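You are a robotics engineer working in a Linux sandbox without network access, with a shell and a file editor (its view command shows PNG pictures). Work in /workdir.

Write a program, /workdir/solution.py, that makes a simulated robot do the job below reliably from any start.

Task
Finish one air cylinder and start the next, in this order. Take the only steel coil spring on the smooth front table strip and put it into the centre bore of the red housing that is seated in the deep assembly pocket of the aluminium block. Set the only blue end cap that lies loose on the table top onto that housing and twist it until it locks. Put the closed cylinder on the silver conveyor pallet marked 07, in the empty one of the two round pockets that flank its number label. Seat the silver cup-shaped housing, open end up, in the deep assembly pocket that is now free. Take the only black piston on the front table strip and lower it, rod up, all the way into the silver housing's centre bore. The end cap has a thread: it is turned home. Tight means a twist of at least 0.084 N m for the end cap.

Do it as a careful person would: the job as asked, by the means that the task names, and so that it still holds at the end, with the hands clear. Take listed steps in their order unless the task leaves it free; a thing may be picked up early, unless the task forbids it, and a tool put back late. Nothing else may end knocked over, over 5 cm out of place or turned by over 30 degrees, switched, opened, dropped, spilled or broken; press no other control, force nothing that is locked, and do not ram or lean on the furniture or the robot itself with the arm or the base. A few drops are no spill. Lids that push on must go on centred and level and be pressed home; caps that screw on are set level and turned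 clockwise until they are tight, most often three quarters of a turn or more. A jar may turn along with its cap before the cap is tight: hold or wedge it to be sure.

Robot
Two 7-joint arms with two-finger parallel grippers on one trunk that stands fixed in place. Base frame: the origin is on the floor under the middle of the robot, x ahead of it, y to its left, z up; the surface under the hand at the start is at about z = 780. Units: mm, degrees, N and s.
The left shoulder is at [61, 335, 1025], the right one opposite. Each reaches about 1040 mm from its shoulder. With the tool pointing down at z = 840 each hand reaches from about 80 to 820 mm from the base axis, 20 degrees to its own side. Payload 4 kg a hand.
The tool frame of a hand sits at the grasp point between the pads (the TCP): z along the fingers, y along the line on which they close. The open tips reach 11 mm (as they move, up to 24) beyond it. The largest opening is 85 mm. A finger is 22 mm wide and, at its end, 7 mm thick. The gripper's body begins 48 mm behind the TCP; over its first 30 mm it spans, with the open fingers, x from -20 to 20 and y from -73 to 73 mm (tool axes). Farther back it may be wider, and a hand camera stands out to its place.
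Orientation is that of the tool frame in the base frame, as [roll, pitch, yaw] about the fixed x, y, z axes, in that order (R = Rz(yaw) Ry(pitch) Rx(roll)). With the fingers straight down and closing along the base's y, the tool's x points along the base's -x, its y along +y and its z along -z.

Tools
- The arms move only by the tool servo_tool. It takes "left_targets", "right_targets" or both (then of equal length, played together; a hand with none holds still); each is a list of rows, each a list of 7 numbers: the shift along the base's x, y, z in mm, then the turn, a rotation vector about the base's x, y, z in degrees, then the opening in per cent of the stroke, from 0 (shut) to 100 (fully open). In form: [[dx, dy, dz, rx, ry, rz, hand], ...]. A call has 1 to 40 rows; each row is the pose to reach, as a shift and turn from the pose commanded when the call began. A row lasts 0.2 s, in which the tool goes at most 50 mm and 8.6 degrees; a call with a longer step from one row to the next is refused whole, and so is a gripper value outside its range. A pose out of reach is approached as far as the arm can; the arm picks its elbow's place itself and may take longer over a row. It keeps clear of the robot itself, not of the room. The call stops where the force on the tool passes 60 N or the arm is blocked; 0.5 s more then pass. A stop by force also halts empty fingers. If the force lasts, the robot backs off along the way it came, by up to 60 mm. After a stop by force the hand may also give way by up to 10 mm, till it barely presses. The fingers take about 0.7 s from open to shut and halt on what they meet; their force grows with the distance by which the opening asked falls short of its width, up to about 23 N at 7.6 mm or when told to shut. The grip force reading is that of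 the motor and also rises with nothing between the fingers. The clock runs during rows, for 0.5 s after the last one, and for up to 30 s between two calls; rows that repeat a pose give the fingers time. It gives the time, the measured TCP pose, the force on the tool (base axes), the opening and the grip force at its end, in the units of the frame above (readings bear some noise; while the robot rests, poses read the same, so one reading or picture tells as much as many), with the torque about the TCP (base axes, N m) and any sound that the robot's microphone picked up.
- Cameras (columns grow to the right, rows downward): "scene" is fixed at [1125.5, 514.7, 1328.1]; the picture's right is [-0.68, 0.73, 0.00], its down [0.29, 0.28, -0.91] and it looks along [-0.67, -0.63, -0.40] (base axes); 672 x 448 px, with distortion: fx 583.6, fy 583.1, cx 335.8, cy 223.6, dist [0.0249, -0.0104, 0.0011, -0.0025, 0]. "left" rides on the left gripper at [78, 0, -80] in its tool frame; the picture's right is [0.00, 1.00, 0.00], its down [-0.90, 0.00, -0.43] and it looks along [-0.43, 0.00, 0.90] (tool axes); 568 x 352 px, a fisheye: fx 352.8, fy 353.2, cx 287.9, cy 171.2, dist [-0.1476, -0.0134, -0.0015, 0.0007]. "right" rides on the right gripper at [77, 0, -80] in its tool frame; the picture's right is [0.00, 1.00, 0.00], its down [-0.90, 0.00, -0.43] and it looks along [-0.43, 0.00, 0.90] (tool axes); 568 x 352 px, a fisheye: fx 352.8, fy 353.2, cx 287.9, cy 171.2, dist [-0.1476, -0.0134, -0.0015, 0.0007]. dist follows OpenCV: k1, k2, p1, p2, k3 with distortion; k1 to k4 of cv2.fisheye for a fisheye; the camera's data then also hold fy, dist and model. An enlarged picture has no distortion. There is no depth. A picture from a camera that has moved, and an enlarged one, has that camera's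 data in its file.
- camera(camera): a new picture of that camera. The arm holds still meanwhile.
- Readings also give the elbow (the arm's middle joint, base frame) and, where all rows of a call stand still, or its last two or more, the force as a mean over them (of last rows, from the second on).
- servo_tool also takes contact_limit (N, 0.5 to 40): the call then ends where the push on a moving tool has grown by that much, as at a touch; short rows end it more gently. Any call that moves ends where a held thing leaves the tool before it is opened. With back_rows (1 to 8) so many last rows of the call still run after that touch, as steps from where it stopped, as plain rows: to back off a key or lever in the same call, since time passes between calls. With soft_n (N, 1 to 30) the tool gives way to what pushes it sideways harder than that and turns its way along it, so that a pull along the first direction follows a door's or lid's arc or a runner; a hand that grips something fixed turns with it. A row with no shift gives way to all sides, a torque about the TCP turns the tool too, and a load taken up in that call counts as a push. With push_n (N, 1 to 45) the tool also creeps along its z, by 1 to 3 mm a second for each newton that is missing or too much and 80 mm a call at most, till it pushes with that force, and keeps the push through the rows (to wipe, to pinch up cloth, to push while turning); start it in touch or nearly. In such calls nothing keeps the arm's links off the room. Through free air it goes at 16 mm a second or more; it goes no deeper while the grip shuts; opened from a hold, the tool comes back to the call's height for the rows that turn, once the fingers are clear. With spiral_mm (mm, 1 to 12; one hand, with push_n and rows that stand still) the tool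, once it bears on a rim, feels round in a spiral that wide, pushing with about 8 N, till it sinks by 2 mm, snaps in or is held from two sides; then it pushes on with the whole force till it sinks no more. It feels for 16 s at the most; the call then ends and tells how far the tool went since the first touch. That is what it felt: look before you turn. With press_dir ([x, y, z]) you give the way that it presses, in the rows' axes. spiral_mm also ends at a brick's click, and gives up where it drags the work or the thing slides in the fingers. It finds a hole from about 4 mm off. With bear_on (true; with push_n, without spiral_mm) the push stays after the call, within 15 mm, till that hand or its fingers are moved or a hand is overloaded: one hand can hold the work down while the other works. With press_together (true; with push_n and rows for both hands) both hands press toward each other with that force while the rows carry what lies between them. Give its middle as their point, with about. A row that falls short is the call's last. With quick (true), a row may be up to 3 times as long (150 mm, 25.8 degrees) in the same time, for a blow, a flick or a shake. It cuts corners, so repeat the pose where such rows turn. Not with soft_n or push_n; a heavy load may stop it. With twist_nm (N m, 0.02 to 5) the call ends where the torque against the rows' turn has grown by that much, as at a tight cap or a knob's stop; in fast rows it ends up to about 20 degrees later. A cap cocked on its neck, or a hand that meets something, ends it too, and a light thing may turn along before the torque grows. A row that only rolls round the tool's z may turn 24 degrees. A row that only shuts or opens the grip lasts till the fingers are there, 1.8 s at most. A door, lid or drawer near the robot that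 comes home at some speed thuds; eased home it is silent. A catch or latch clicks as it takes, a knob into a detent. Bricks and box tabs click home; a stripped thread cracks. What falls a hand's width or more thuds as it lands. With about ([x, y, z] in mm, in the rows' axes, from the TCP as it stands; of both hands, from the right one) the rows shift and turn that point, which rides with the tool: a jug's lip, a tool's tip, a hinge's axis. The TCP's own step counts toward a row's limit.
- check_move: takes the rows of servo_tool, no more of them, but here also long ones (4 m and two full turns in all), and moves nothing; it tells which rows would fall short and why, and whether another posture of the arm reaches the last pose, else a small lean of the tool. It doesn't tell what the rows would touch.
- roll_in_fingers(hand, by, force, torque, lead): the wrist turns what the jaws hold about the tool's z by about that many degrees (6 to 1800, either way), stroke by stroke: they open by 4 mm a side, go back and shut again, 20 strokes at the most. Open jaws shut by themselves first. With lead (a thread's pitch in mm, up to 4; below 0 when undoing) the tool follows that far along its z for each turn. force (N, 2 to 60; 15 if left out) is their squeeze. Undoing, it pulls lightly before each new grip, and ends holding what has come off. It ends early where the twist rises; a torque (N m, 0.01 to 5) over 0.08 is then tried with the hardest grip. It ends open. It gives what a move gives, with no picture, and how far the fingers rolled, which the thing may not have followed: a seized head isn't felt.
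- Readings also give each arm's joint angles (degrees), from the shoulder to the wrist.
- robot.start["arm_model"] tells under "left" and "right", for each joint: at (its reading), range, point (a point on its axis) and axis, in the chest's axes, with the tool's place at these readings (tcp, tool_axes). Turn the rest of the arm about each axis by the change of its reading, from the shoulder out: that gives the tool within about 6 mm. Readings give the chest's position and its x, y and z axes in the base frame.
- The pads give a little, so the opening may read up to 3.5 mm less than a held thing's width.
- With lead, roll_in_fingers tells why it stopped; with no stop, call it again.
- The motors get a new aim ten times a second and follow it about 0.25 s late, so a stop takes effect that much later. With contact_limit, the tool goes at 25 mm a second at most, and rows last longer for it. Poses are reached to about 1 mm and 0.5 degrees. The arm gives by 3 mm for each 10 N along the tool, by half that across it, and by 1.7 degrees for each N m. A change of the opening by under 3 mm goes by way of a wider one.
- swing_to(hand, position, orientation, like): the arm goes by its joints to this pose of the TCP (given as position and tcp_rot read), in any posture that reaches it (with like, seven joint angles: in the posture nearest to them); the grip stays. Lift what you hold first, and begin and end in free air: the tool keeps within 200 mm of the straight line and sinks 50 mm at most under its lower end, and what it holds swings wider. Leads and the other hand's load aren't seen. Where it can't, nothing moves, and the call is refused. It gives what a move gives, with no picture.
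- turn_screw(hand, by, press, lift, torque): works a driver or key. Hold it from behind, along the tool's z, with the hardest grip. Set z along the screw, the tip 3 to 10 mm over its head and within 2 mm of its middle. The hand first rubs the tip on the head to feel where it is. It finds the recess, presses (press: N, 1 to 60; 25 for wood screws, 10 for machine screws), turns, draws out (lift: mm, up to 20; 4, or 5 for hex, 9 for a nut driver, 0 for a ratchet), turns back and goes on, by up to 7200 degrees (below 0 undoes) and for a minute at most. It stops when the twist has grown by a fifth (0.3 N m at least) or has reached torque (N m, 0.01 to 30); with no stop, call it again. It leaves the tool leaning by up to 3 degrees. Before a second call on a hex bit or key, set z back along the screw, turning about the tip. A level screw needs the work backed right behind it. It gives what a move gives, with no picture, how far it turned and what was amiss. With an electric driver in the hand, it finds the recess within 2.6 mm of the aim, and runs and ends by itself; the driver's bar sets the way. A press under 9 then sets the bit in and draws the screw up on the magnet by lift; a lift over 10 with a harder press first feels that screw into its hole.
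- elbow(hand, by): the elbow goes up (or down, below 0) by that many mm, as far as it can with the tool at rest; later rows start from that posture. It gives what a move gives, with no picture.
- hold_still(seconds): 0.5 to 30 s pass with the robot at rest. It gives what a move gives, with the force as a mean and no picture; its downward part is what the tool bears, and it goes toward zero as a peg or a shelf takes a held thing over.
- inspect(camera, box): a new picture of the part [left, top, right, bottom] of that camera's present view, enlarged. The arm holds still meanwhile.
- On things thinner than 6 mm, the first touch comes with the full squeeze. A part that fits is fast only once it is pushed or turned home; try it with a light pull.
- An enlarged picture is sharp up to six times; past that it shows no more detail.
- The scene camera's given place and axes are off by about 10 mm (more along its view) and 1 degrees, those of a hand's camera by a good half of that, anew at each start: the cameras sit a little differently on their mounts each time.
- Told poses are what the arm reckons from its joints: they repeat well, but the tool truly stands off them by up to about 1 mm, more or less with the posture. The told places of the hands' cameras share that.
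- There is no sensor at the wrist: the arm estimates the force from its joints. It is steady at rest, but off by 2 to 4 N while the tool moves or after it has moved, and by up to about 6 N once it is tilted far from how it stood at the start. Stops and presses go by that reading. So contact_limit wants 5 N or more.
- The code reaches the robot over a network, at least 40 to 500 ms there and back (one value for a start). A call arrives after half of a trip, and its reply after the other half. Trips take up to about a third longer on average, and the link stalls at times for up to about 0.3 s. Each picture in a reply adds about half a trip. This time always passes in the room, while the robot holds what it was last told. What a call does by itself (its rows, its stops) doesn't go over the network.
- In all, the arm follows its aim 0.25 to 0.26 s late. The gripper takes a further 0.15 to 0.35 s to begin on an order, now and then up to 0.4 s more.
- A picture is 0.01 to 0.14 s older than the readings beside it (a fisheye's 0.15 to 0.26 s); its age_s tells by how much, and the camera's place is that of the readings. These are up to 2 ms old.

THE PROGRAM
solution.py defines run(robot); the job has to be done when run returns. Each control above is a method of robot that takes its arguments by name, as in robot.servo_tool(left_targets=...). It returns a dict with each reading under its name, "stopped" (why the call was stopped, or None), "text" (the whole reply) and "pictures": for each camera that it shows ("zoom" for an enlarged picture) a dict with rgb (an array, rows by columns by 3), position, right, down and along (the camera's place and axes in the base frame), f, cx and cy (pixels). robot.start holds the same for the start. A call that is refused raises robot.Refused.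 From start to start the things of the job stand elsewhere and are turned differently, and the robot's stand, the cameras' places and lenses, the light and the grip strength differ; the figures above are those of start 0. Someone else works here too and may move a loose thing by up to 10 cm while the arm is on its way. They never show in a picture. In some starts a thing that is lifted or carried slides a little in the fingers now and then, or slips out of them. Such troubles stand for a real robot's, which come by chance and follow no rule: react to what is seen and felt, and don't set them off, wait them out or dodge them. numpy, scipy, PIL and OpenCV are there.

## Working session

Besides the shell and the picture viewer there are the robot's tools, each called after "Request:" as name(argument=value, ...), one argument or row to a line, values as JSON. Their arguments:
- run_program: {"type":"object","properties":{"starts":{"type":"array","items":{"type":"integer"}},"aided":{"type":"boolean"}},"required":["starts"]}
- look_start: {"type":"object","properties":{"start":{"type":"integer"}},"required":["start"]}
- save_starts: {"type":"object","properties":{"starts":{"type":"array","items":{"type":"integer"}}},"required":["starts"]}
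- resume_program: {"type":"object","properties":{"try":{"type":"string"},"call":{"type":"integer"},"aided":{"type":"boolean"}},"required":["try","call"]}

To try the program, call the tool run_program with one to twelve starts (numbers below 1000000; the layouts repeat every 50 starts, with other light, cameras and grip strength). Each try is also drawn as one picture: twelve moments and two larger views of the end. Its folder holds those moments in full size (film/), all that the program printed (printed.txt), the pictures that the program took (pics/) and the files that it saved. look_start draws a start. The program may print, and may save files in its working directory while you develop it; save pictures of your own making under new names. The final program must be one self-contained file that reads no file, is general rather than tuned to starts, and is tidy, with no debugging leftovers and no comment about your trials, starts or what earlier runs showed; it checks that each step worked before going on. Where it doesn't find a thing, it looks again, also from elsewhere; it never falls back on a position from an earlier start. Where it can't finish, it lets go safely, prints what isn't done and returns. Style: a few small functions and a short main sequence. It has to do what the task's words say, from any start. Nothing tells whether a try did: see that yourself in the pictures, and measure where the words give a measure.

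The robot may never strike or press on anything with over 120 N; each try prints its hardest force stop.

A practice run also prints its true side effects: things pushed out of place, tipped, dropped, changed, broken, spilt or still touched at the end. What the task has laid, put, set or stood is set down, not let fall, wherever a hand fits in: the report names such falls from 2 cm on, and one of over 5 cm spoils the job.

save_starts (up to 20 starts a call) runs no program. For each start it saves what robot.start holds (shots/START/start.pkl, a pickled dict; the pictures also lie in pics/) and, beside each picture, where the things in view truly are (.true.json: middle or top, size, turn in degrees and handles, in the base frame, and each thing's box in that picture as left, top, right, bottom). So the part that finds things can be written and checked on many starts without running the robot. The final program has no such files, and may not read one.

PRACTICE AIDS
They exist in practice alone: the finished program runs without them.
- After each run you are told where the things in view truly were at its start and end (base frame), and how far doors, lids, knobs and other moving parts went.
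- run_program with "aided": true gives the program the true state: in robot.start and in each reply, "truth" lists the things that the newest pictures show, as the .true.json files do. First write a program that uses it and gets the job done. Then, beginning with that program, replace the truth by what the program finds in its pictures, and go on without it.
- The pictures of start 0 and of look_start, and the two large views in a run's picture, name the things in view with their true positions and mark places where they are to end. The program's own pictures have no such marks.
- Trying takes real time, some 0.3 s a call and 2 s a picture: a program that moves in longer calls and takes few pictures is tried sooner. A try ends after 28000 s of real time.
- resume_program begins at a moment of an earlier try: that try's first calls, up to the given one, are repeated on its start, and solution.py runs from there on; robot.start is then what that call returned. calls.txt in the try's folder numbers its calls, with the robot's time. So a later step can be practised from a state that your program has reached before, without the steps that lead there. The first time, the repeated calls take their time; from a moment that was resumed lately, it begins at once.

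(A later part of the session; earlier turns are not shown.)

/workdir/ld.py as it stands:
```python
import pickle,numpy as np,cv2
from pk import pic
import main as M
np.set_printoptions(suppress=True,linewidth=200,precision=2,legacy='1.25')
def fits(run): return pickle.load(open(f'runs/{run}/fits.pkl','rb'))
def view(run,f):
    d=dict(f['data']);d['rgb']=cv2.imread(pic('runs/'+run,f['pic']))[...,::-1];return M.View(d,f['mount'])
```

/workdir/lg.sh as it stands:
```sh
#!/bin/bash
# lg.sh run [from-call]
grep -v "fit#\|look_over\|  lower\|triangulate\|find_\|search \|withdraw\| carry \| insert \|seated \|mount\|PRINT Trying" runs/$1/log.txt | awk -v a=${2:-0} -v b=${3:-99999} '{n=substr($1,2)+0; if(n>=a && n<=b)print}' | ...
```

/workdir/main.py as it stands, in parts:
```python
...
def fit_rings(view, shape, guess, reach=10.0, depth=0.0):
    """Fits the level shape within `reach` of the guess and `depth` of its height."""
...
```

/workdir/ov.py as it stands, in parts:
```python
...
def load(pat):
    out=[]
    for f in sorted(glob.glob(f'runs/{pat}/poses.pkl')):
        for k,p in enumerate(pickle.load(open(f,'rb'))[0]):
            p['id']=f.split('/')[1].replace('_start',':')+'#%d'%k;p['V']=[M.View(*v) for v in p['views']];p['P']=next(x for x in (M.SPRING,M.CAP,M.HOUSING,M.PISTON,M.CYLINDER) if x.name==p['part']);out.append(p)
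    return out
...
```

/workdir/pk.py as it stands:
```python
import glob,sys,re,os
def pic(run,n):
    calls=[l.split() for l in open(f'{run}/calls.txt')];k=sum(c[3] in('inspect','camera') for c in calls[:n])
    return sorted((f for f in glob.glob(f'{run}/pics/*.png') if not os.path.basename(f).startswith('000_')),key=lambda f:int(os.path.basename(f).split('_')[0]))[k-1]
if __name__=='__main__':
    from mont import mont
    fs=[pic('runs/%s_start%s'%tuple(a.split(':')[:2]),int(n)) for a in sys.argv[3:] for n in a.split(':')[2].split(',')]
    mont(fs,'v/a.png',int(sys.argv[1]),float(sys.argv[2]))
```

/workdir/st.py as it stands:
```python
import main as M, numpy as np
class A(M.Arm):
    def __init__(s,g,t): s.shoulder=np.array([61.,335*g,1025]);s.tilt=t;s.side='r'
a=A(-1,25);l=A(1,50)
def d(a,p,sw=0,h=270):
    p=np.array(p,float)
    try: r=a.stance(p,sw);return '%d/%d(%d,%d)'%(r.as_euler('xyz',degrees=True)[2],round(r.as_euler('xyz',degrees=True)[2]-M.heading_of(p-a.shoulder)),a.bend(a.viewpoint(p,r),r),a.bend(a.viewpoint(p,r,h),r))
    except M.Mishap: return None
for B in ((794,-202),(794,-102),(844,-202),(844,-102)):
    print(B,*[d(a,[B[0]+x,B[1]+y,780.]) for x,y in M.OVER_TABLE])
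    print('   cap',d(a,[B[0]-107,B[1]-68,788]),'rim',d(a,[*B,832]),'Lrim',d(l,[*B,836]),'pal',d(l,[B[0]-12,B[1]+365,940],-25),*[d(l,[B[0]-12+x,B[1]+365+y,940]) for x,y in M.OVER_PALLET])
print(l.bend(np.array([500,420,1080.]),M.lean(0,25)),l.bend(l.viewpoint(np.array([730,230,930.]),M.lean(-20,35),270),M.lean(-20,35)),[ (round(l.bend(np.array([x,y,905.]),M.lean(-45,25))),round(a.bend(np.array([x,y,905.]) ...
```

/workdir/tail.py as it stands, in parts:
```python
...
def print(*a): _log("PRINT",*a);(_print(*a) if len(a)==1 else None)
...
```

Request:
run_program(
  starts=[0,2,3,4,5,6],
  aided=true,
)

```text
start 0: the program ran to its end; ended at 1300 s after 715 calls; force stops 0; side effects: none; picture: runs/039_start0/film.png
truly, at the start (base frame, mm): coil spring middle [420.0, -65.0, 788.0], turned -90.0 degrees; housing in block top [794.0, -152.0, 810.0], turned -90.0 degrees; cylinder housing middle [794.0, -152.0, 819.0], turned -40.0 degrees; rear right pocket of pallet seven top [782.0, 213.0, 936.0], turned -90.0 degrees; cylinder housing middle [420.0, -165.0, 792.0], turned -90.0 degrees; deep assembly pocket top [794.0, -152.0, 807.0], turned -90.0 degrees; piston middle [414.0, -230.0, 790.0], turned -129.0 degrees; housing silver top [420.0, -165.0, 783.0], turned 159.0 degrees; cylinder housing middle [663.0, 213.0, 948.0], turned -35.0 degrees; conveyor pallet middle [715.0, 246.0, 922.0], turned -90.0 degrees
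truly, at the end (base frame, mm): coil spring middle [794.0, -151.0, 822.0], turned -71.0 degrees; housing in block top [794.0, -152.0, 810.0], turned -90.0 degrees; cylinder housing middle [794.0, -152.0, 819.0], turned -40.0 degrees; rear right pocket of pallet seven top [782.0, 213.0, 936.0], turned -90.0 degrees; cylinder housing middle [420.0, -165.0, 792.0], turned -90.0 degrees; deep assembly pocket top [794.0, -152.0, 807.0], turned -90.0 degrees; piston middle [414.0, -230.0, 790.0], turned -129.0 degrees; housing silver top [420.0, -165.0, 783.0], turned 159.0 degrees; relay middle [542.0, -473.0, 791.0], turned -87.0 degrees; cylinder housing middle [663.0, 213.0, 948.0], turned -35.0 degrees; three-pole terminal block middle [574.0, -512.0, 791.0], turned -87.0 degrees; capacitor middle [542.0, -548.0, 796.0], turned -87.0 degrees; circuit board middle [555.0, -510.0, 783.0], turned -87.0 degrees; conveyor pallet middle [715.0, 246.0, 922.0], turned -90.0 degrees; two-pole terminal block middle [580.0, -603.0, 787.0], turned -65.0 degrees; duct cover middle [747.0, -424.0, 809.0], turned -90.0 degrees
truly, parts that move: conveyor clamp knob turns from 0 (shut) to 360 (open) degrees: 0 at the start, 0 to 0 on the way, 0 at the end; spring slide slides from 0 (shut) to 80 (open) mm: 0 at the start, 0 to 0 on the way, 0 at the end; plate clamp knob turns from 0 (shut) to 360 (open) degrees: 0 at the start, 0 to 0 on the way, 0 at the end; outer left cupboard door turns from 0 (shut) to 100 (open) degrees: 0 at the start, 0 to 0 on the way, 0 at the end
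Trying again: stopped in row 8 (right hand): the held thing left the tool.
Trying again: stopped in row 20 (right hand): the held thing left the tool.
Trying again: stopped in row 18 (right hand): the held thing left the tool.
Trying again: the fingers missed the end cap.
Trying again: the fingers have no room beside the end cap.
Trying again: the fingers have no room beside the end cap.
Trying again: the fingers missed the end cap.
Stopped: the end cap doesn't go home. Not done: end cap on and tight; cylinder onto pallet 07; silver housing into the block; piston into the silver housing.

start 2: the program ran to its end; ended at 645 s after 418 calls; force stops 0; side effects: none; picture: runs/039_start2/film.png
truly, at the start (base frame, mm): coil spring middle [474.0, -110.0, 788.0], turned 167.0 degrees; housing in block top [844.0, -202.0, 810.0], turned -90.0 degrees; cylinder housing middle [844.0, -202.0, 819.0], turned -40.0 degrees; rear right pocket of pallet seven top [832.0, 163.0, 936.0], turned -90.0 degrees; cylinder housing middle [488.0, -197.0, 792.0], turned -131.0 degrees; deep assembly pocket top [844.0, -202.0, 807.0], turned -90.0 degrees; piston middle [470.0, -282.0, 790.0], turned -90.0 degrees; housing silver top [488.0, -197.0, 783.0], turned 118.0 degrees
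truly, at the end (base frame, mm): housing in block top [832.0, 163.0, 939.0], turned 112.0 degrees; cylinder housing middle [832.0, 163.0, 948.0], turned 162.0 degrees; rear right pocket of pallet seven top [832.0, 163.0, 936.0], turned -90.0 degrees; cylinder housing middle [804.0, -209.0, 829.0], turned -100.0 degrees; deep assembly pocket top [844.0, -202.0, 807.0], turned -90.0 degrees; piston middle [470.0, -282.0, 790.0], turned -90.0 degrees; housing silver top [806.0, -209.0, 820.0], turned 148.0 degrees; relay middle [592.0, -523.0, 791.0], turned -87.0 degrees; circuit board middle [605.0, -560.0, 783.0], turned -87.0 degrees; three-pole terminal block middle [624.0, -562.0, 791.0], turned -87.0 degrees; capacitor middle [592.0, -598.0, 796.0], turned -87.0 degrees; cylinder housing middle [713.0, 163.0, 948.0], turned -35.0 degrees; conveyor pallet middle [765.0, 196.0, 922.0], turned -90.0 degrees; two-pole terminal block middle [630.0, -653.0, 787.0], turned -65.0 degrees; duct cover middle [797.0, -474.0, 809.0], turned -90.0 degrees; end cap middle [832.0, 163.0, 961.0], turned 55.0 degrees
truly, parts that move: conveyor clamp knob turns from 0 (shut) to 360 (open) degrees: 0 at the start, 0 to 0 on the way, 0 at the end; plate clamp knob turns from 0 (shut) to 360 (open) degrees: 0 at the start, 0 to 0 on the way, 0 at the end; spring slide slides from 0 (shut) to 80 (open) mm: 0 at the start, 0 to 0 on the way, 0 at the end
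Stopped: the seat at [ 843. -202.  818.] is not to be seen. Not done: silver housing into the block; piston into the silver housing.

start 3: the program ran to its end; ended at 880 s after 490 calls; force stops 0; side effects: none; picture: runs/039_start3/film.png
truly, at the start (base frame, mm): coil spring middle [420.0, -50.0, 788.0], turned -90.0 degrees; housing in block top [794.0, -152.0, 810.0], turned -90.0 degrees; cylinder housing middle [794.0, -152.0, 819.0], turned -40.0 degrees; rear right pocket of pallet seven top [782.0, 213.0, 936.0], turned -90.0 degrees; cylinder housing middle [420.0, -150.0, 792.0], turned -90.0 degrees; deep assembly pocket top [794.0, -152.0, 807.0], turned -90.0 degrees; piston middle [426.0, -213.0, 790.0], turned -118.0 degrees; housing silver top [420.0, -150.0, 783.0], turned 159.0 degrees; cylinder housing middle [663.0, 213.0, 948.0], turned -35.0 degrees
truly, at the end (base frame, mm): housing in block top [782.0, 213.0, 939.0], turned 159.0 degrees; cylinder housing middle [782.0, 213.0, 948.0], turned -151.0 degrees; rear right pocket of pallet seven top [782.0, 213.0, 936.0], turned -90.0 degrees; cylinder housing middle [756.0, -163.0, 829.0], turned -66.0 degrees; deep assembly pocket top [794.0, -152.0, 807.0], turned -90.0 degrees; piston middle [426.0, -213.0, 790.0], turned -118.0 degrees; housing silver top [758.0, -163.0, 820.0], turned -176.0 degrees; relay middle [542.0, -473.0, 791.0], turned -87.0 degrees; cylinder housing middle [663.0, 213.0, 948.0], turned -35.0 degrees; three-pole terminal block middle [574.0, -512.0, 791.0], turned -87.0 degrees; capacitor middle [542.0, -548.0, 796.0], turned -87.0 degrees; circuit board middle [555.0, -510.0, 783.0], turned -87.0 degrees; conveyor pallet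 middle [715.0, 246.0, 922.0], turned -90.0 degrees; two-pole terminal block middle [580.0, -603.0, 787.0], turned -65.0 degrees; duct cover middle [747.0, -425.0, 809.0], turned -90.0 degrees; end cap middle [782.0, 213.0, 961.0], turned 123.0 degrees
truly, parts that move: conveyor clamp knob turns from 0 (shut) to 360 (open) degrees: 0 at the start, 0 to 0 on the way, 0 at the end; spring slide slides from 0 (shut) to 80 (open) mm: 0 at the start, 0 to 0 on the way, 0 at the end; plate clamp knob turns from 0 (shut) to 360 (open) degrees: 0 at the start, 0 to 0 on the way, 0 at the end; outer left cupboard door turns from 0 (shut) to 100 (open) degrees: 0 at the start, 0 to 0 on the way, 0 at the end
Trying again: the fingers missed the spring.
Stopped: the seat at [ 795. -153.  823.] is not to be seen. Not done: silver housing into the block; piston into the silver housing.

start 4: the program ran to its end; ended at 804 s after 546 calls; force stops 0; side effects: none; picture: runs/039_start4/film.png
truly, at the start (base frame, mm): coil spring middle [420.0, 13.0, 788.0], turned -90.0 degrees; housing in block top [794.0, -102.0, 810.0], turned -90.0 degrees; cylinder housing middle [794.0, -102.0, 819.0], turned -40.0 degrees; rear right pocket of pallet seven top [782.0, 263.0, 936.0], turned -90.0 degrees; cylinder housing middle [435.0, -112.0, 792.0], turned 157.0 degrees; deep assembly pocket top [794.0, -102.0, 807.0], turned -90.0 degrees; piston middle [420.0, -187.0, 790.0], turned -90.0 degrees; housing silver top [435.0, -112.0, 783.0], turned 46.0 degrees; cylinder housing middle [663.0, 263.0, 948.0], turned -35.0 degrees
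truly, at the end (base frame, mm): housing in block top [781.0, 263.0, 939.0], turned 151.0 degrees; cylinder housing middle [781.0, 263.0, 948.0], turned -159.0 degrees; rear right pocket of pallet seven top [782.0, 263.0, 936.0], turned -90.0 degrees; cylinder housing middle [794.0, -102.0, 819.0], turned -175.0 degrees; deep assembly pocket top [794.0, -102.0, 807.0], turned -90.0 degrees; piston middle [794.0, -102.0, 820.0], turned -18.0 degrees; housing silver top [794.0, -102.0, 810.0], turned 74.0 degrees; cylinder housing middle [663.0, 263.0, 948.0], turned -35.0 degrees; relay middle [542.0, -423.0, 791.0], turned -87.0 degrees; conveyor pallet middle [715.0, 296.0, 922.0], turned -90.0 degrees; capacitor middle [542.0, -498.0, 796.0], turned -87.0 degrees; three-pole terminal block middle [574.0, -462.0, 791.0], turned -87.0 degrees; circuit board middle [555.0, -460.0, 783.0], turned -87.0 degrees; two-pole terminal block middle [580.0, -553.0, 787.0], turned -65.0 degrees; end cap middle [781.0, 263.0, 961.0], turned 100.0 degrees; duct cover middle [747.0, -375.0, 809.0], turned -90.0 degrees
truly, parts that move: conveyor clamp knob turns from 0 (shut) to 360 (open) degrees: 0 at the start, 0 to 0 on the way, 0 at the end; spring slide slides from 0 (shut) to 80 (open) mm: 0 at the start, 0 to 0 on the way, 0 at the end; plate clamp knob turns from 0 (shut) to 360 (open) degrees: 0 at the start, 0 to 0 on the way, 0 at the end; outer left cupboard door turns from 0 (shut) to 100 (open) degrees: 0 at the start, 0 to 0 on the way, 0 at the end
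Trying again: stopped in row 19 (right hand): the held thing left the tool.

start 5: the program ran to its end; ended at 1009 s after 658 calls; force stops 0; side effects: none; picture: runs/039_start5/film.png
truly, at the start (base frame, mm): coil spring middle [420.0, -13.0, 788.0], turned -90.0 degrees; housing in block top [794.0, -102.0, 810.0], turned -90.0 degrees; cylinder housing middle [794.0, -102.0, 819.0], turned -40.0 degrees; rear right pocket of pallet seven top [782.0, 263.0, 936.0], turned -90.0 degrees; cylinder housing middle [420.0, -113.0, 792.0], turned -90.0 degrees; deep assembly pocket top [794.0, -102.0, 807.0], turned -90.0 degrees; piston middle [416.0, -186.0, 790.0], turned -47.0 degrees; housing silver top [420.0, -113.0, 783.0], turned 159.0 degrees; cylinder housing middle [663.0, 263.0, 948.0], turned -35.0 degrees; relay middle [542.0, -423.0, 791.0], turned -87.0 degrees
truly, at the end (base frame, mm): cylinder housing middle [783.0, 264.0, 948.0], turned -146.0 degrees; cylinder housing middle [794.0, -102.0, 819.0], turned -64.0 degrees; deep assembly pocket top [794.0, -102.0, 807.0], turned -90.0 degrees; piston middle [794.0, -101.0, 820.0], turned -8.0 degrees; housing silver top [794.0, -102.0, 810.0], turned -175.0 degrees; cylinder housing middle [664.0, 264.0, 948.0], turned -35.0 degrees; relay middle [542.0, -423.0, 791.0], turned -87.0 degrees; conveyor pallet middle [716.0, 296.0, 922.0], turned -90.0 degrees; capacitor middle [542.0, -498.0, 796.0], turned -87.0 degrees; three-pole terminal block middle [574.0, -462.0, 791.0], turned -87.0 degrees; circuit board middle [555.0, -460.0, 783.0], turned -87.0 degrees; two-pole terminal block middle [580.0, -553.0, 787.0], turned -65.0 degrees; end cap middle [783.0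, 264.0, 961.0], turned 115.0 degrees; duct cover middle [747.0, -374.0, 809.0], turned -90.0 degrees; plug-in relay middle [700.0, -594.0, 803.0], turned -90.0 degrees; plug-in relay middle [602.0, -655.0, 789.0], turned -70.0 degrees
truly, parts that move: conveyor clamp knob turns from 0 (shut) to 360 (open) degrees: 0 at the start, 0 to 0 on the way, 0 at the end; spring slide slides from 0 (shut) to 80 (open) mm: 0 at the start, 0 to 0 on the way, 0 at the end; plate clamp knob turns from 0 (shut) to 360 (open) degrees: 0 at the start, 0 to 0 on the way, 0 at the end; outer left cupboard door turns from 0 (shut) to 100 (open) degrees: 0 at the start, 0 to 0 on the way, 0 at the end
Trying again: stopped in row 15 (right hand): the held thing left the tool.
Trying again: the fingers missed the spring.
Trying again: stopped in row 16 (right hand): the held thing left the tool.

start 6: the program ran to its end; ended at 758 s after 491 calls; force stops 0; side effects: none; picture: runs/039_start6/film.png
truly, at the start (base frame, mm): coil spring middle [424.0, -31.0, 788.0], turned -116.0 degrees; housing in block top [794.0, -152.0, 810.0], turned -90.0 degrees; cylinder housing middle [794.0, -152.0, 819.0], turned -40.0 degrees; rear right pocket of pallet seven top [782.0, 213.0, 936.0], turned -90.0 degrees; cylinder housing middle [430.0, -150.0, 792.0], turned -90.0 degrees; deep assembly pocket top [794.0, -152.0, 807.0], turned -90.0 degrees; piston middle [436.0, -269.0, 790.0], turned 88.0 degrees; housing silver top [430.0, -150.0, 783.0], turned 159.0 degrees; cylinder housing middle [663.0, 213.0, 948.0], turned -35.0 degrees
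truly, at the end (base frame, mm): housing in block top [782.0, 214.0, 939.0], turned 147.0 degrees; cylinder housing middle [782.0, 214.0, 948.0], turned -163.0 degrees; rear right pocket of pallet seven top [782.0, 213.0, 936.0], turned -90.0 degrees; cylinder housing middle [794.0, -152.0, 819.0], turned -64.0 degrees; deep assembly pocket top [794.0, -152.0, 807.0], turned -90.0 degrees; piston middle [794.0, -151.0, 820.0], turned 147.0 degrees; housing silver top [794.0, -152.0, 810.0], turned -175.0 degrees; relay middle [542.0, -473.0, 791.0], turned -87.0 degrees; cylinder housing middle [663.0, 213.0, 948.0], turned -35.0 degrees; three-pole terminal block middle [574.0, -512.0, 791.0], turned -87.0 degrees; capacitor middle [542.0, -548.0, 796.0], turned -87.0 degrees; circuit board middle [555.0, -510.0, 783.0], turned -87.0 degrees; conveyor pallet middle [715.0, 246.0, 922.0], turned -90.0 degrees; two-pole terminal block middle [580.0, -603.0, 787.0], turned -65.0 degrees; duct cover middle [747.0, -425.0, 809.0], turned -90.0 degrees; end cap middle [782.0, 214.0, 961.0], turned 111.0 degrees
truly, parts that move: conveyor clamp knob turns from 0 (shut) to 360 (open) degrees: 0 at the start, 0 to 0 on the way, 0 at the end; spring slide slides from 0 (shut) to 80 (open) mm: 0 at the start, 0 to 0 on the way, 0 at the end; plate clamp knob turns from 0 (shut) to 360 (open) degrees: 0 at the start, 0 to 0 on the way, 0 at the end; outer left cupboard door turns from 0 (shut) to 100 (open) degrees: 0 at the start, 0 to 0 on the way, 0 at the end
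```

```bash
cd /workdir; sed -i "s/s.side='r'/s.side='r';s.sign=g/" st.py; ./lg.sh 039_start0 70 | grep -v " pick \|stand_up\|recover\|reach_round" | sed -e 's/, (0\.[0-9]*, array.*//' | cut -c1-140; grep -h "POSTURE" runs/039*/log.txt | cut -c1-150; grep -h "insert/measure POCKET" runs/039*/log.txt | grep " 8[12][0-9]\.[0-9 ]\] d"; for s in 2 3 4 5 6; do grep "PRINT twist" runs/039_start$s/log.txt | tail -1; done
```

```text
[95 t154] grip (7.0,) pos [415.8 -65.2 812.6] F [-0.1 0.4 0.1] w 14.7 ['coi 420,-65,789 y-90 t0']
[98 t164] slide spring [-0.3 -0.2 0.3] tilt 0
[104 t172] grip (22.0,) pos [ 790.2 -153.1 859.9] F [-0.5 0.4 0.3] w 22.1 ['coi 794,-151,822 y-71 t0', 'cyl 794,-152,819 y-40 t0', 'pis 795,
[149 t243] grip (32.0,) pos [ 684.2 -218.8 806.1] F [ 0.1 -0.7 0.4] w 39.2 ['end 688,-220,784 y-89 t0']
[151 t248] !! ['row 8 (right hand): the held thing left the tool] [718.6, -192.2, 887.1] 
[152 t249] grip (32.0,) pos [ 718.5 -192.1 887.2] F [-1.3 0.7 -0.4] w 31.7 []
[190 t313] new [(0.8, array([ 685., -171., 785.]))]
[203 t330] pose#0 [ 684.1 -174.9 790.1] tilt 159 head 101 score 586.7 q 0.68 ([684.0, -175.0, 791.0], 159)
[208 t355] grip (0.0,) pos [ 681.4 -167.7 812.2] F [-4.3 -0.4 9.5] w 39.2 ['end 683,-175,792 y-158 t157']
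[216 t378] grip (50.0,) pos [415.2 -48.8 818.1] F [-2.7 1.2 -2.5] w 49.9 ['end 414,-51,784 y56 t0']
[249 t434] new [(0.68, array([411., -49., 785.]))]
[260 t448] pose#1 [414.4 -51.1 784.3] tilt 1 head -85 score 301.8 q 0.86 ([414.0, -51.0, 784.0], 0)
[265 t465] grip (32.0,) pos [410.3 -51.5 806.4] F [-1.1 0.8 -0.4] w 39.2 ['end 414,-51,784 y56 t0']
[268 t474] !! ['row 20 (right hand): the held thing left the tool] [732.4, -163.4, 892.2] 
[269 t476] grip (32.0,) pos [ 732.2 -163.5 891.8] F [0.4 1. 0.4] w 32.3 []
[307 t540] new [(0.8, array([ 653., -181., 785.]))
[320 t556] pose#2 [ 653. -183.3 789.9] tilt 19 head 173 score 318.9 q 0.80 ([653.0, -183.0, 790.0], 18)
[325 t582] !! ['row 13 (right hand): the force on the tool changed by as much as was asked; the'] [644.4, -182.4, 817.9] 
[328 t589] !! ['row 13 (right hand): the force on the tool changed by as much as was asked; the'] [653.4, -184.2, 815.1] 
[331 t595] !! ['row 13 (right hand): the force on the tool changed by as much as was asked; the'] [643.5, -181.2, 816.2] 
[334 t601] !! ['row 13 (right hand): the force on the tool changed by as much as was asked; the'] [661.2, -185.3, 815.0] 
[340 t616] !! ['row 13 (right hand): the force on the tool changed by as much as was asked; the'] [656.2, -183.3, 818.1] 
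[343 t623] !! ['row 13 (right hand): the force on the tool changed by as much as was asked; the'] [652.2, -183.3, 815.9] 
[346 t628] !! ['row 13 (right hand): the force on the tool changed by as much as was asked; the'] [661.2, -183.6, 816.3] 
[349 t634] !! ['row 13 (right hand): the force on the tool changed by as much as was asked; the'] [642.7, -181.7, 816.1] 
[356 t652] grip (0.0,) pos [ 655.8 -190.7 817.3] F [ 1. 0.6 16.3] w 22.1 ['end 651,-182,792 y96 t32']
[362 t672] !! ['row 4 (right hand): the force on the tool changed by as much as was asked; the '] [439.2, -60.4, 833.4] 
[363 t674] grip (50.38111993182617,) pos [439.2 -60.5 833.4] F [ 2. -1.5 1.5] w 50.4 ['end 441,-45,784 y167 t0']
[395 t725] new [(0.67, array([447., -43., 785.]))
[408 t741] pose#3 [441.1 -45. 783.7] tilt 4 head -45 score 334.9 q 0.82 ([441.0, -45.0, 784.0], 0)
[415 t766] grip (32.0,) pos [441.1 -50.3 805.9] F [2.7 0.6 1.7] w 39.7 ['end 440,-46,784 y166 t0']
[418 t778] !! ['row 18 (right hand): the held thing left the tool] [714.9, -162.7, 887.1] 
[419 t780] grip (32.0,) pos [ 715.1 -162.8 887.1] F [0.6 0.7 0.3] w 32.0 []
[457 t843] new [(0.84, array([ 643., -171., 795.]))
[470 t859] pose#4 [ 643.5 -170.3 792.3] tilt 8 head -94 score 340.4 q 0.81 ([643.0, -171.0, 793.0], 9)
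[477 t881] grip (32.0,) pos [ 646. -163.1 820.5] F [5.6 5.3 6.3] w 33.6 ['end 651,-172,793 y102 t18']
[478 t883] grip (32.0,) pos [ 646. -163.1 820.5] F [5.5 5.4 6.3] w 33.6 ['end 651,-172,793 y102 t18']
[517 t951] new [(0.81, array([ 655., -175., 785.]))
[530 t968] pose#5 [ 653.1 -176.7 791.1] tilt 2 head -170 score 328.5 q 0.82 ([653.0, -177.0, 791.0], 1)
[534 t984] !! ['row 6 (right hand): the force on the tool changed by as much as was asked; the '] [650.8, -177.6, 826.0] 
[536 t986] grip (53.0,) pos [ 648.3 -175.1 840.2] F [0.6 0.2 0.7] w 53.1 ['end 653,-177,791 y103 t1']
[575 t1051] new [(0.81, array([ 655., -175., 785.]))
[588 t1067] pose#6 [ 653.1 -176.7 790.3] tilt 4 head -130 score 317.9 q 0.79 ([653.0, -177.0, 791.0], 1)
[594 t1087] !! ['row 7 (right hand): the force on the tool changed by as much as was asked; the '] [650.6, -179.7, 820.5] 
[596 t1090] grip (53.0,) pos [ 649.9 -179.6 839. ] F [1.3 1.3 1.4] w 53.1 ['end 653,-177,791 y103 t1']
[635 t1154] new [(0.81, array([ 655., -175., 785.]))
[648 t1170] pose#7 [ 652.7 -176.2 791.2] tilt 4 head -45 score 323.6 q 0.80 ([653.0, -177.0, 791.0], 1)
[653 t1192] grip (32.0,) pos [ 650.6 -170.5 815.1] F [3.4 5.1 2.9] w 44.0 ['end 654,-174,792 y103 t3']
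[654 t1193] grip (32.0,) pos [ 650.6 -170.5 815.1] F [3.5 5.1 2.9] w 44.0 ['end 654,-174,792 y103 t3']
[655 t1194] !! ['row 3 (right hand): the force on the tool changed by as much as was asked; the '] [650.6, -170.5, 815.1] 
[656 t1196] grip (52.0,) pos [ 650.5 -173.7 814.4] F [ 0.2 -1.7 0.9] w 52.0 ['end 655,-175,791 y103 t1']
[695 t1262] new [(0.81, array([ 657., -173., 785.]))
[708 t1279] pose#8 [ 654.7 -174.2 791.2] tilt 4 head -97 score 333.9 q 0.82 ([655.0, -175.0, 791.0], 1)
[710 t1290] PRINT Stopped: the end cap doesn't go home. Not done: end cap on and tight; cylinder onto pallet 07; silver housing into the blo
[711 t1292] grip (85.0,) pos [ 611. -170.4 859.7] F [0.3 1.2 1.8] w 85.1 []
[162 t322]   POSTURE right [ 28.  27.   8. 125.   2.   4. -10.] [499.8, -164.4, 842.6] [-179.9, -25.1, 14.0]
[97 t160]   POSTURE right [ 30.  27.   9. 125.  -2.   4.  -7.] [498.1, -162.8, 843.1] [179.8, -24.9, 14.3]
[305 t452] PRINT twist 35 [0.08 0.16 0.16 0.13 0.15] 0.0
[372 t639] PRINT twist 35 [0.03 0.21 0.18 0.18 0.19] 0.01
[310 t422] PRINT twist 35 [-0.    0.11  0.22  0.21  0.16] 0.06
[424 t609] PRINT twist 33.6 [-0.02  0.13  0.17  0.17  0.15] 0.12
[307 t429] PRINT twist 32.8 [-0.02  0.14  0.16  0.15  0.18] -0.06
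```

```bash
cd /workdir && grep -h "insert/measure POCKET" runs/039*/log.txt runs/032*/log.txt| cut -c1-130; grep -h "slide silver" runs/039*/log.txt; python3 pk.py 4 0.6 039:0:311,521,579,523 $(for s in 2 3 4 6; do echo 039:$s:$(grep "insert/measure POCKET" runs/039_start$s/log.txt | tail -1 | sed 's/.*pic \([0-9]*\).*/\1/'); done)
```

```text
[313 t456]   fit#21 insert/measure POCKET pic 313 [831.4 213.7 938.7] d [-0.  -0.1  0. ] q 0.70
[409 t616]   fit#27 insert/measure POCKET pic 409 [ 844.2 -152.7  819.7] d [-0.1 -0.1  0. ] q 0.70
[314 t457]   fit#21 insert/measure POCKET pic 314 [781.8 212.3 938.3] d [ 0.  -0.3  0. ] q 0.81
[366 t564]   fit#25 insert/measure POCKET pic 366 [ 793.9 -152.5  818.7] d [0.2 0.1 0. ] q 0.76
[412 t576]   fit#23 insert/measure POCKET pic 412 [781.6 263.2 940.5] d [-0.  0.  0.] q 0.82
[463 t655]   fit#27 insert/measure POCKET pic 463 [ 794.5 -102.   818.4] d [0.1 0.3 0. ] q 0.61
[313 t408]   fit#21 insert/measure POCKET pic 313 [780.8 213.3 940. ] d [-0.3  0.2  0. ] q 0.78
[364 t490]   fit#25 insert/measure POCKET pic 364 [ 794.8 -152.4  820. ] d [-0.  -0.3  0. ] q 0.73
[409 t627]   slide silver housing [ 0.8  0.8 -0.2] tilt 0
[481 t859]   slide silver housing [-0.  -0.7  0.4] tilt 0
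[417 t602]   slide silver housing [ 0.2  0.2 -0.4] tilt 0
[532 t809]   slide silver housing [-0.1 -0.   0.6] tilt 0
[417 t634]   slide silver housing [ 0.8 -0.4  0.3] tilt 0Traceback (most recent call last):
  File "/workdir/pk.py", line 7, in <module>
    fs=[pic('runs/%s_start%s'%tuple(a.split(':')[:2]),int(n)) for a in sys.argv[3:] for n in a.split(':')[2].split(',')]
                                                      ~~~^^^
ValueError: invalid literal for int() with base 10: ''
```

View /workdir/v/a.png

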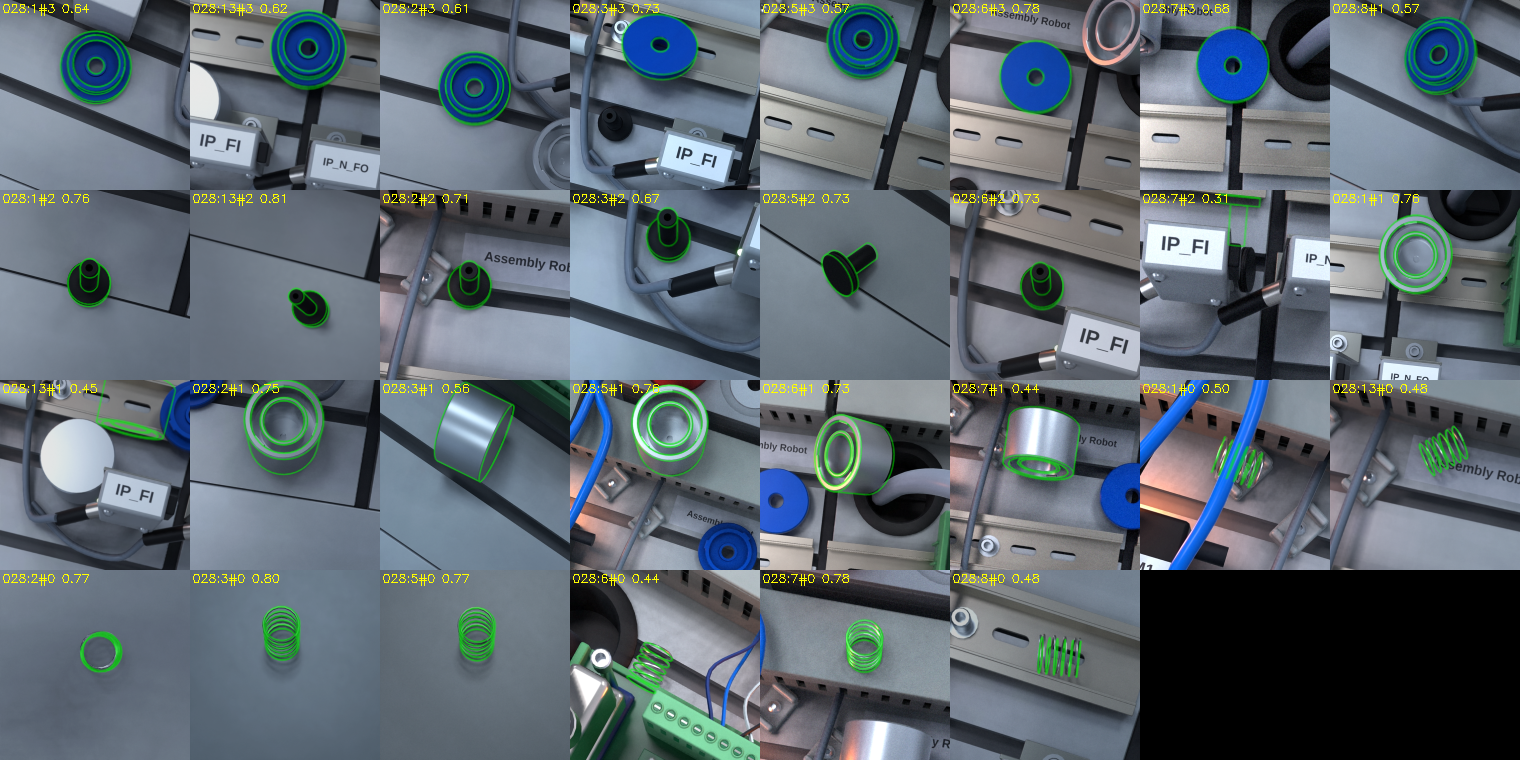

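```bash
cd /workdir && grep "measure_seat/measure \(POCKET\|RED\)\| mount " runs/039*_start[236]/log.txt | sed 's/.*start//;s/.log.txt//;s/measure_seat.measure//' | cut -c1-130; python3 pk.py 4 0.55 039:0:311,521,579,523 $(for s in 2 3 4 6; do echo 039:$s:$(grep "seat/measure POCKET" runs/039_start$s/log.txt | tail -1 | sed 's/.*pic \([0-9]*\).*/\1/'); done)
```

```text
2:[28 t58]   fit#5  POCKET pic 28 [831.3 163.1 938.3] d [ 0.4 -0.3 -0.2] q 0.82
2:[28 t58]   mount [ 1.01  2.16 -3.21 -0.35  0.18 -0.23] [831.3 163.1 938.3]
2:[54 t96]   fit#12  RED_RIM pic 54 [ 843.  -201.8  830.4] d [-0.2 -0.1  0.5] q 0.87
2:[54 t96]   mount [-1.32 -3.94  3.42  0.77 -0.74  0.44] [ 843.  -201.8  830.4]
2:[98 t164]   fit#15  RED_RIM pic 98 [ 843.4 -201.7  830.4] d [0.4 0.2 0. ] q 0.87
2:[149 t241]   fit#19  RED_RIM pic 149 [ 843.1 -201.9  830.4] d [ 0.2 -0.1  0. ] q 0.87
2:[358 t543]   fit#23  POCKET pic 358 [831.2 163.2 938.3] d [-0.2  0.1  0. ] q 0.82
2:[411 t628]   fit#27  POCKET pic 411 [ 844.  -201.5  818.4] d [1.  0.3 0. ] q 0.49
3:[28 t60]   fit#5  POCKET pic 28 [782.1 213.3 939.6] d [ 0.3  0.2 -0.2] q 0.87
3:[28 t60]   mount [-4.93 -1.42 -5.96 -0.21  0.05  0.37] [782.1 213.3 939.6]
3:[56 t102]   fit#12  RED_RIM pic 56 [ 794.9 -152.9  834.8] d [-0.6  0.1  0.8] q 0.85
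3:[56 t102]   mount [ 5.09  1.98  9.15  0.4   0.   -0.22] [ 794.9 -152.9  834.8]
3:[165 t328]   fit#17  RED_RIM pic 165 [ 793.7 -152.2  834.8] d [-1.3  0.7  0. ] q 0.63
3:[218 t426]   fit#21  RED_RIM pic 218 [ 793.8 -152.3  834.8] d [-1.1  0.6  0. ] q 0.63
3:[427 t750]   fit#25  POCKET pic 427 [781.7 213.  939.6] d [-0.4 -0.3  0. ] q 0.86
3:[483 t860]   fit#29  POCKET pic 483 [ 793.7 -152.4  822.8] d [-1.3  0.5  0. ] q 0.46
6:[28 t54]   fit#5  POCKET pic 28 [781.7 213.1 939.4] d [-0.1  0.   0.1] q 0.84
6:[28 t54]   mount [-0.03  1.31 -1.24 -0.29  0.37 -0.83] [781.7 213.1 939.4]
6:[53 t85]   fit#12  RED_RIM pic 53 [ 793.4 -151.8  831.4] d [ 0.2 -0.1  0.6] q 0.87
6:[53 t85]   mount [ 1.72 -3.35 -2.1   0.41  0.77 -0.08] [ 793.4 -151.8  831.4]
6:[100 t167]   fit#15  RED_RIM pic 100 [ 793.  -151.6  831.4] d [-0.4  0.2  0. ] q 0.88
6:[153 t251]   fit#19  RED_RIM pic 153 [ 793.3 -151.7  831.4] d [-0.1  0.1  0. ] q 0.87
6:[362 t527]   fit#23  POCKET pic 362 [781.8 213.  939.4] d [ 0.1 -0.1  0. ] q 0.84
6:[419 t635]   fit#27  POCKET pic 419 [ 793.  -151.6  819.4] d [-0.4  0.2  0. ] q 0.71
```

View /workdir/v/a.png

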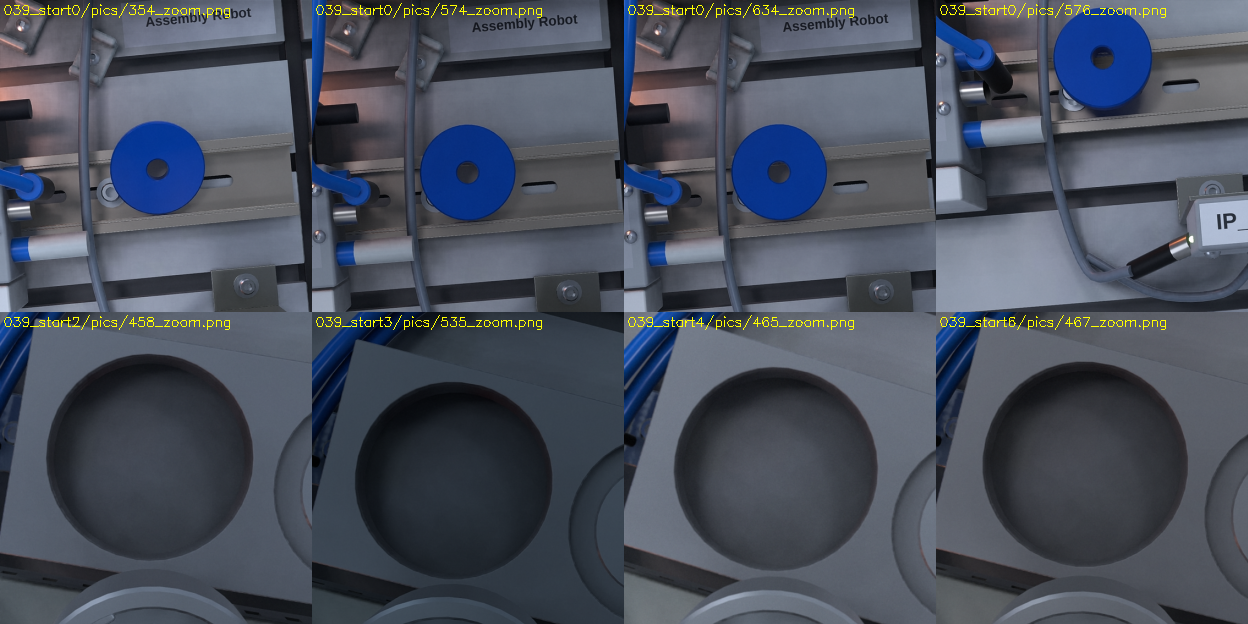

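```bash
cd /workdir && cat > t11.py <<'EOF'
from ld import *
import glob,sys
np.set_printoptions(suppress=True,precision=1)
for run in sorted(sum((glob.glob('runs/'+p) for p in sys.argv[1:]),[])):
    FF=pickle.load(open(run+'/fits.pkl','rb'));o=[]
    for k,f in enumerate(FF):
        if f['shape'] in('RED_RIM','POCKET','SILVER_RIM','BLUE_DISC') and f['fit'][1]>.4 and f['by'][1] in('measure','triangulate') and f['guess'][2]<900:
            r=M.fit_rings(view(run[5:],f),getattr(M,f['shape']),f['fit'][0],reach=2.,depth=4.)
            o.append('%d%s %.1f,%.1f,%.1f|'%(f['pic'],f['shape'][0],*r.centre))
    print(run[5:],*o)
EOF
python3 t11.py '039*[2346]'
```

```text
039_start2 44R 842.3,-202.1,829.2| 46R 841.5,-203.0,829.8| 48R 842.6,-201.6,830.0| 50R 841.7,-202.0,828.6| 52R 842.4,-202.0,829.7| 54R 843.0,-201.8,830.4| 98R 843.4,-201.7,830.4| 142B 736.1,-269.5,786.6| 149R 843.1,-201.9,830.3| 158B 843.0,-200.8,834.4| 350B 843.3,-201.4,835.2| 403S 487.3,-196.7,805.1| 411P 843.5,-201.8,821.4|
039_start3 46R 794.8,-153.6,834.7| 48R 794.5,-153.3,834.7| 50R 794.6,-152.8,834.8| 52R 794.9,-154.0,834.6| 54R 794.9,-153.2,834.7| 56R 795.0,-152.9,834.8| 165R 793.7,-152.3,830.4| 211B 687.6,-219.7,786.6| 218R 793.9,-152.4,830.5| 226B 793.5,-152.2,836.6| 419B 794.2,-151.8,836.3| 475S 420.3,-149.9,804.8| 483P 793.8,-152.2,818.6|
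039_start4 46R 793.5,-102.3,832.2| 48R 793.6,-102.2,832.4| 50R 793.4,-102.2,832.4| 52R 793.3,-102.7,832.0| 54R 794.0,-102.4,831.7| 56R 793.9,-102.4,832.6| 102R 793.7,-102.2,832.4| 148B 687.3,-170.3,788.2| 155R 793.8,-102.3,832.7| 164B 793.9,-102.8,836.4| 357B 794.1,-101.3,836.4| 411S 435.0,-112.0,805.4| 419P 793.9,-102.2,820.5| 428S 793.7,-102.3,832.1| 533S 793.9,-102.2,832.4|
039_start6 43R 792.6,-151.2,830.8| 45R 792.0,-150.8,830.9| 47R 792.3,-151.9,829.6| 49R 792.7,-152.0,831.0| 51R 792.8,-151.6,830.8| 53R 793.4,-151.8,831.4| 100R 793.0,-151.6,831.5| 146B 686.4,-219.4,787.4| 153R 793.3,-151.7,831.4| 161B 793.2,-151.1,835.6| 354B 793.9,-151.5,836.3| 411S 429.1,-150.1,804.4| 419P 793.0,-151.7,820.0| 428S 793.1,-151.1,831.6| 476S 793.0,-151.2,831.4|
```

```bash
cd /workdir && cat > solution.py <<'EOF'
def run(robot):
    s=robot.start;print(s['right_position'],s['right_tcp_rot'],s['right_joint angles'],s['right_elbow'],s['chest position'],s['chest axes'])
EOF
./lg.sh 039_start3 50 230 | cut -c1-150; python3 - <<'EOF'
import pickle
for s in (2,3,4,6):
    d=pickle.load(open(f'/workdir/shots/{s}/start.pkl','rb'));print(s,d['right_joint angles'],d['left_joint angles'])
EOF
```

```text
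[58 t107] !! ['right hand out of reach, approached as far as the arm can: row 15 (row 15: joint 1 at its '] [349.4, -66.0, 939.1] [ 175. -32. 96. 126.
[98 t186] pick spring right
[100 t191] reach_round [416.2 -49.6 812.6] [-180. -25. -2.] True [416. -49.9 812.1]
[101 t193] grip (7.0,) pos [416. -49.7 812.4] F [ 1.6 -1.3 -0.3] w 7.2 []
[102 t195] grip (7.0,) pos [416. -49.7 812.4] F [ 1.4 -1.4 -0.3] w 7.2 []
[109 t209] recover spring
[111 t216] !! ['right hand out of reach, approached as far as the arm can: row 15 (row 15: joint 1 at its '] [349.5, -66.5, 938.5] [ 175. -34. 94. 126
[144 t280] new [(0.74, array([356., 10., 785.]))]
[155 t298] pose#0 [354.9 7.2 787. ] tilt 2 head -170 score 426.1 q 0.79 ([355.0, 7.0, 788.0], 0)
[157 t308] pick spring right
[159 t313] reach_round [350.7 6.6 812.6] [-180. -25. 9.] True [350.4 6.7 812.6]
[160 t315] grip (7.0,) pos [350.4 6.5 812.5] F [ 2. -1.3 0.4] w 14.8 ['coi 355,7,789 y-91 t0']
[162 t322] POSTURE right [ 28. 27. 8. 125. 2. 4. -10.] [499.8, -164.4, 842.6] [-179.9, -25.1, 14.0]
[163 t327] slide spring [-0.4 0.2 0.9] tilt 0
[169 t336] grip (22.0,) pos [ 789.5 -153.1 862.6] F [ 1.7 -1.2 0.8] w 22.0 ['coi 794,-152,822 y-87 t0', 'cyl 794,-152,819 y-40 t0', 'pis 794,-152,820 
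[211 t412] pick end cap right
[213 t416] reach_round [ 684. -219.1 806. ] [-180. -25. -10.] True [ 683.6 -219.4 806.1]
[214 t419] grip (32.0,) pos [ 683.6 -219.5 806.2] F [ 2.8 -1.3 0.3] w 39.3 ['end 687,-220,784 y-90 t0']
[216 t425] slide end cap [-0.3 -0.5 -0.1] tilt 0
[222 t434] grip (47.0,) pos [ 790.3 -153.1 857.2] F [ 1.9 -1.9 -1.9] w 47.6 ['coi 794,-152,822 y-87 t0', 'cyl 794,-152,819 y-40 t0', 'end 794,-152,835
[226 t438] twist_cap right
[227 t441] grip (28.0,) pos [ 752.5 -163.4 904.2] F [ 3. -1.3 -2.1] w 28.3 []
2 [-73.1, 20.4, -107.8, 83.6, 19.9, 102.2, 148.7] [44.3, 21.0, 0.2, 46.6, -0.1, 112.5, 136.0]
3 [116.6, -11.6, 88.9, 80.2, 11.9, 99.7, 154.2] [27.3, 10.2, -12.7, 70.2, 2.3, 99.8, 140.6]
4 [26.5, -1.3, -1.0, 80.2, 0.0, 101.1, 152.5] [37.6, 13.5, -2.6, 60.8, 0.6, 105.6, 140.0]
6 [86.4, -7.0, 52.0, 78.2, 5.7, 106.1, 147.0] [34.5, 8.2, -2.0, 76.4, 0.3, 95.4, 143.6]
```

Request:
resume_program(
  try="039_start3",
  call=56,
)

```text
start 3: the program ran to its end; ended at 102 s after 0 calls; force stops 0; side effects: none; picture: runs/040_start3/film.png
truly, at the start (base frame, mm): coil spring middle [420.0, -50.0, 788.0], turned -90.0 degrees; housing in block top [794.0, -152.0, 810.0], turned -90.0 degrees; cylinder housing middle [794.0, -152.0, 819.0], turned -40.0 degrees; rear right pocket of pallet seven top [782.0, 213.0, 936.0], turned -90.0 degrees; cylinder housing middle [420.0, -150.0, 792.0], turned -90.0 degrees; deep assembly pocket top [794.0, -152.0, 807.0], turned -90.0 degrees; piston middle [426.0, -213.0, 790.0], turned -118.0 degrees; housing silver top [420.0, -150.0, 783.0], turned 159.0 degrees; cylinder housing middle [663.0, 213.0, 948.0], turned -35.0 degrees
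truly, at the end (base frame, mm): coil spring middle [420.0, -50.0, 788.0], turned -90.0 degrees; housing in block top [794.0, -152.0, 810.0], turned -90.0 degrees; cylinder housing middle [794.0, -152.0, 819.0], turned -40.0 degrees; rear right pocket of pallet seven top [782.0, 213.0, 936.0], turned -90.0 degrees; cylinder housing middle [420.0, -150.0, 792.0], turned -90.0 degrees; deep assembly pocket top [794.0, -152.0, 807.0], turned -90.0 degrees; piston middle [426.0, -213.0, 790.0], turned -118.0 degrees; housing silver top [420.0, -150.0, 783.0], turned 159.0 degrees; piston middle [794.0, -152.0, 820.0], turned -90.0 degrees; duct cover middle [747.0, -74.0, 809.0], turned -90.0 degrees; end cap middle [687.0, -220.0, 784.0], turned -90.0 degrees; coil spring middle [834.0, -332.0, 806.0], turned -90.0 degrees; spring slide middle [834.0, -375.0, 796.0], slid to 0.0 (shut 0.0, open 80.0); duct cover middle [747.0, -425.0, 809.0], turned -90.0 degrees; cylinder housing middle [663.0, 213.0, 948.0], turned -35.0 degrees; plate clamp knob middle [903.0, 86.0, 793.0], turned to 0.0 degrees (shut 0.0, open 360.0)
truly, parts that move: conveyor clamp knob turns from 0 (shut) to 360 (open) degrees: 0 at the start, 0 to 0 on the way, 0 at the end; spring slide slides from 0 (shut) to 80 (open) mm: 0 at the start, 0 to 0 on the way, 0 at the end; plate clamp knob turns from 0 (shut) to 360 (open) degrees: 0 at the start, 0 to 0 on the way, 0 at the end
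[753.0, -163.0, 899.1] [-179.9, -25.1, 14.1] [162.5, -63.1, 109.5, 72.5, 73.7, 61.1, -38.8] [419.0, -429.1, 1220.8] [0.0, 0.0, 1024.7] [[1.0, 0.0, 0.0], [0.0, 1.0, 0.0], [0.0, 0.0, 1.0]]
```

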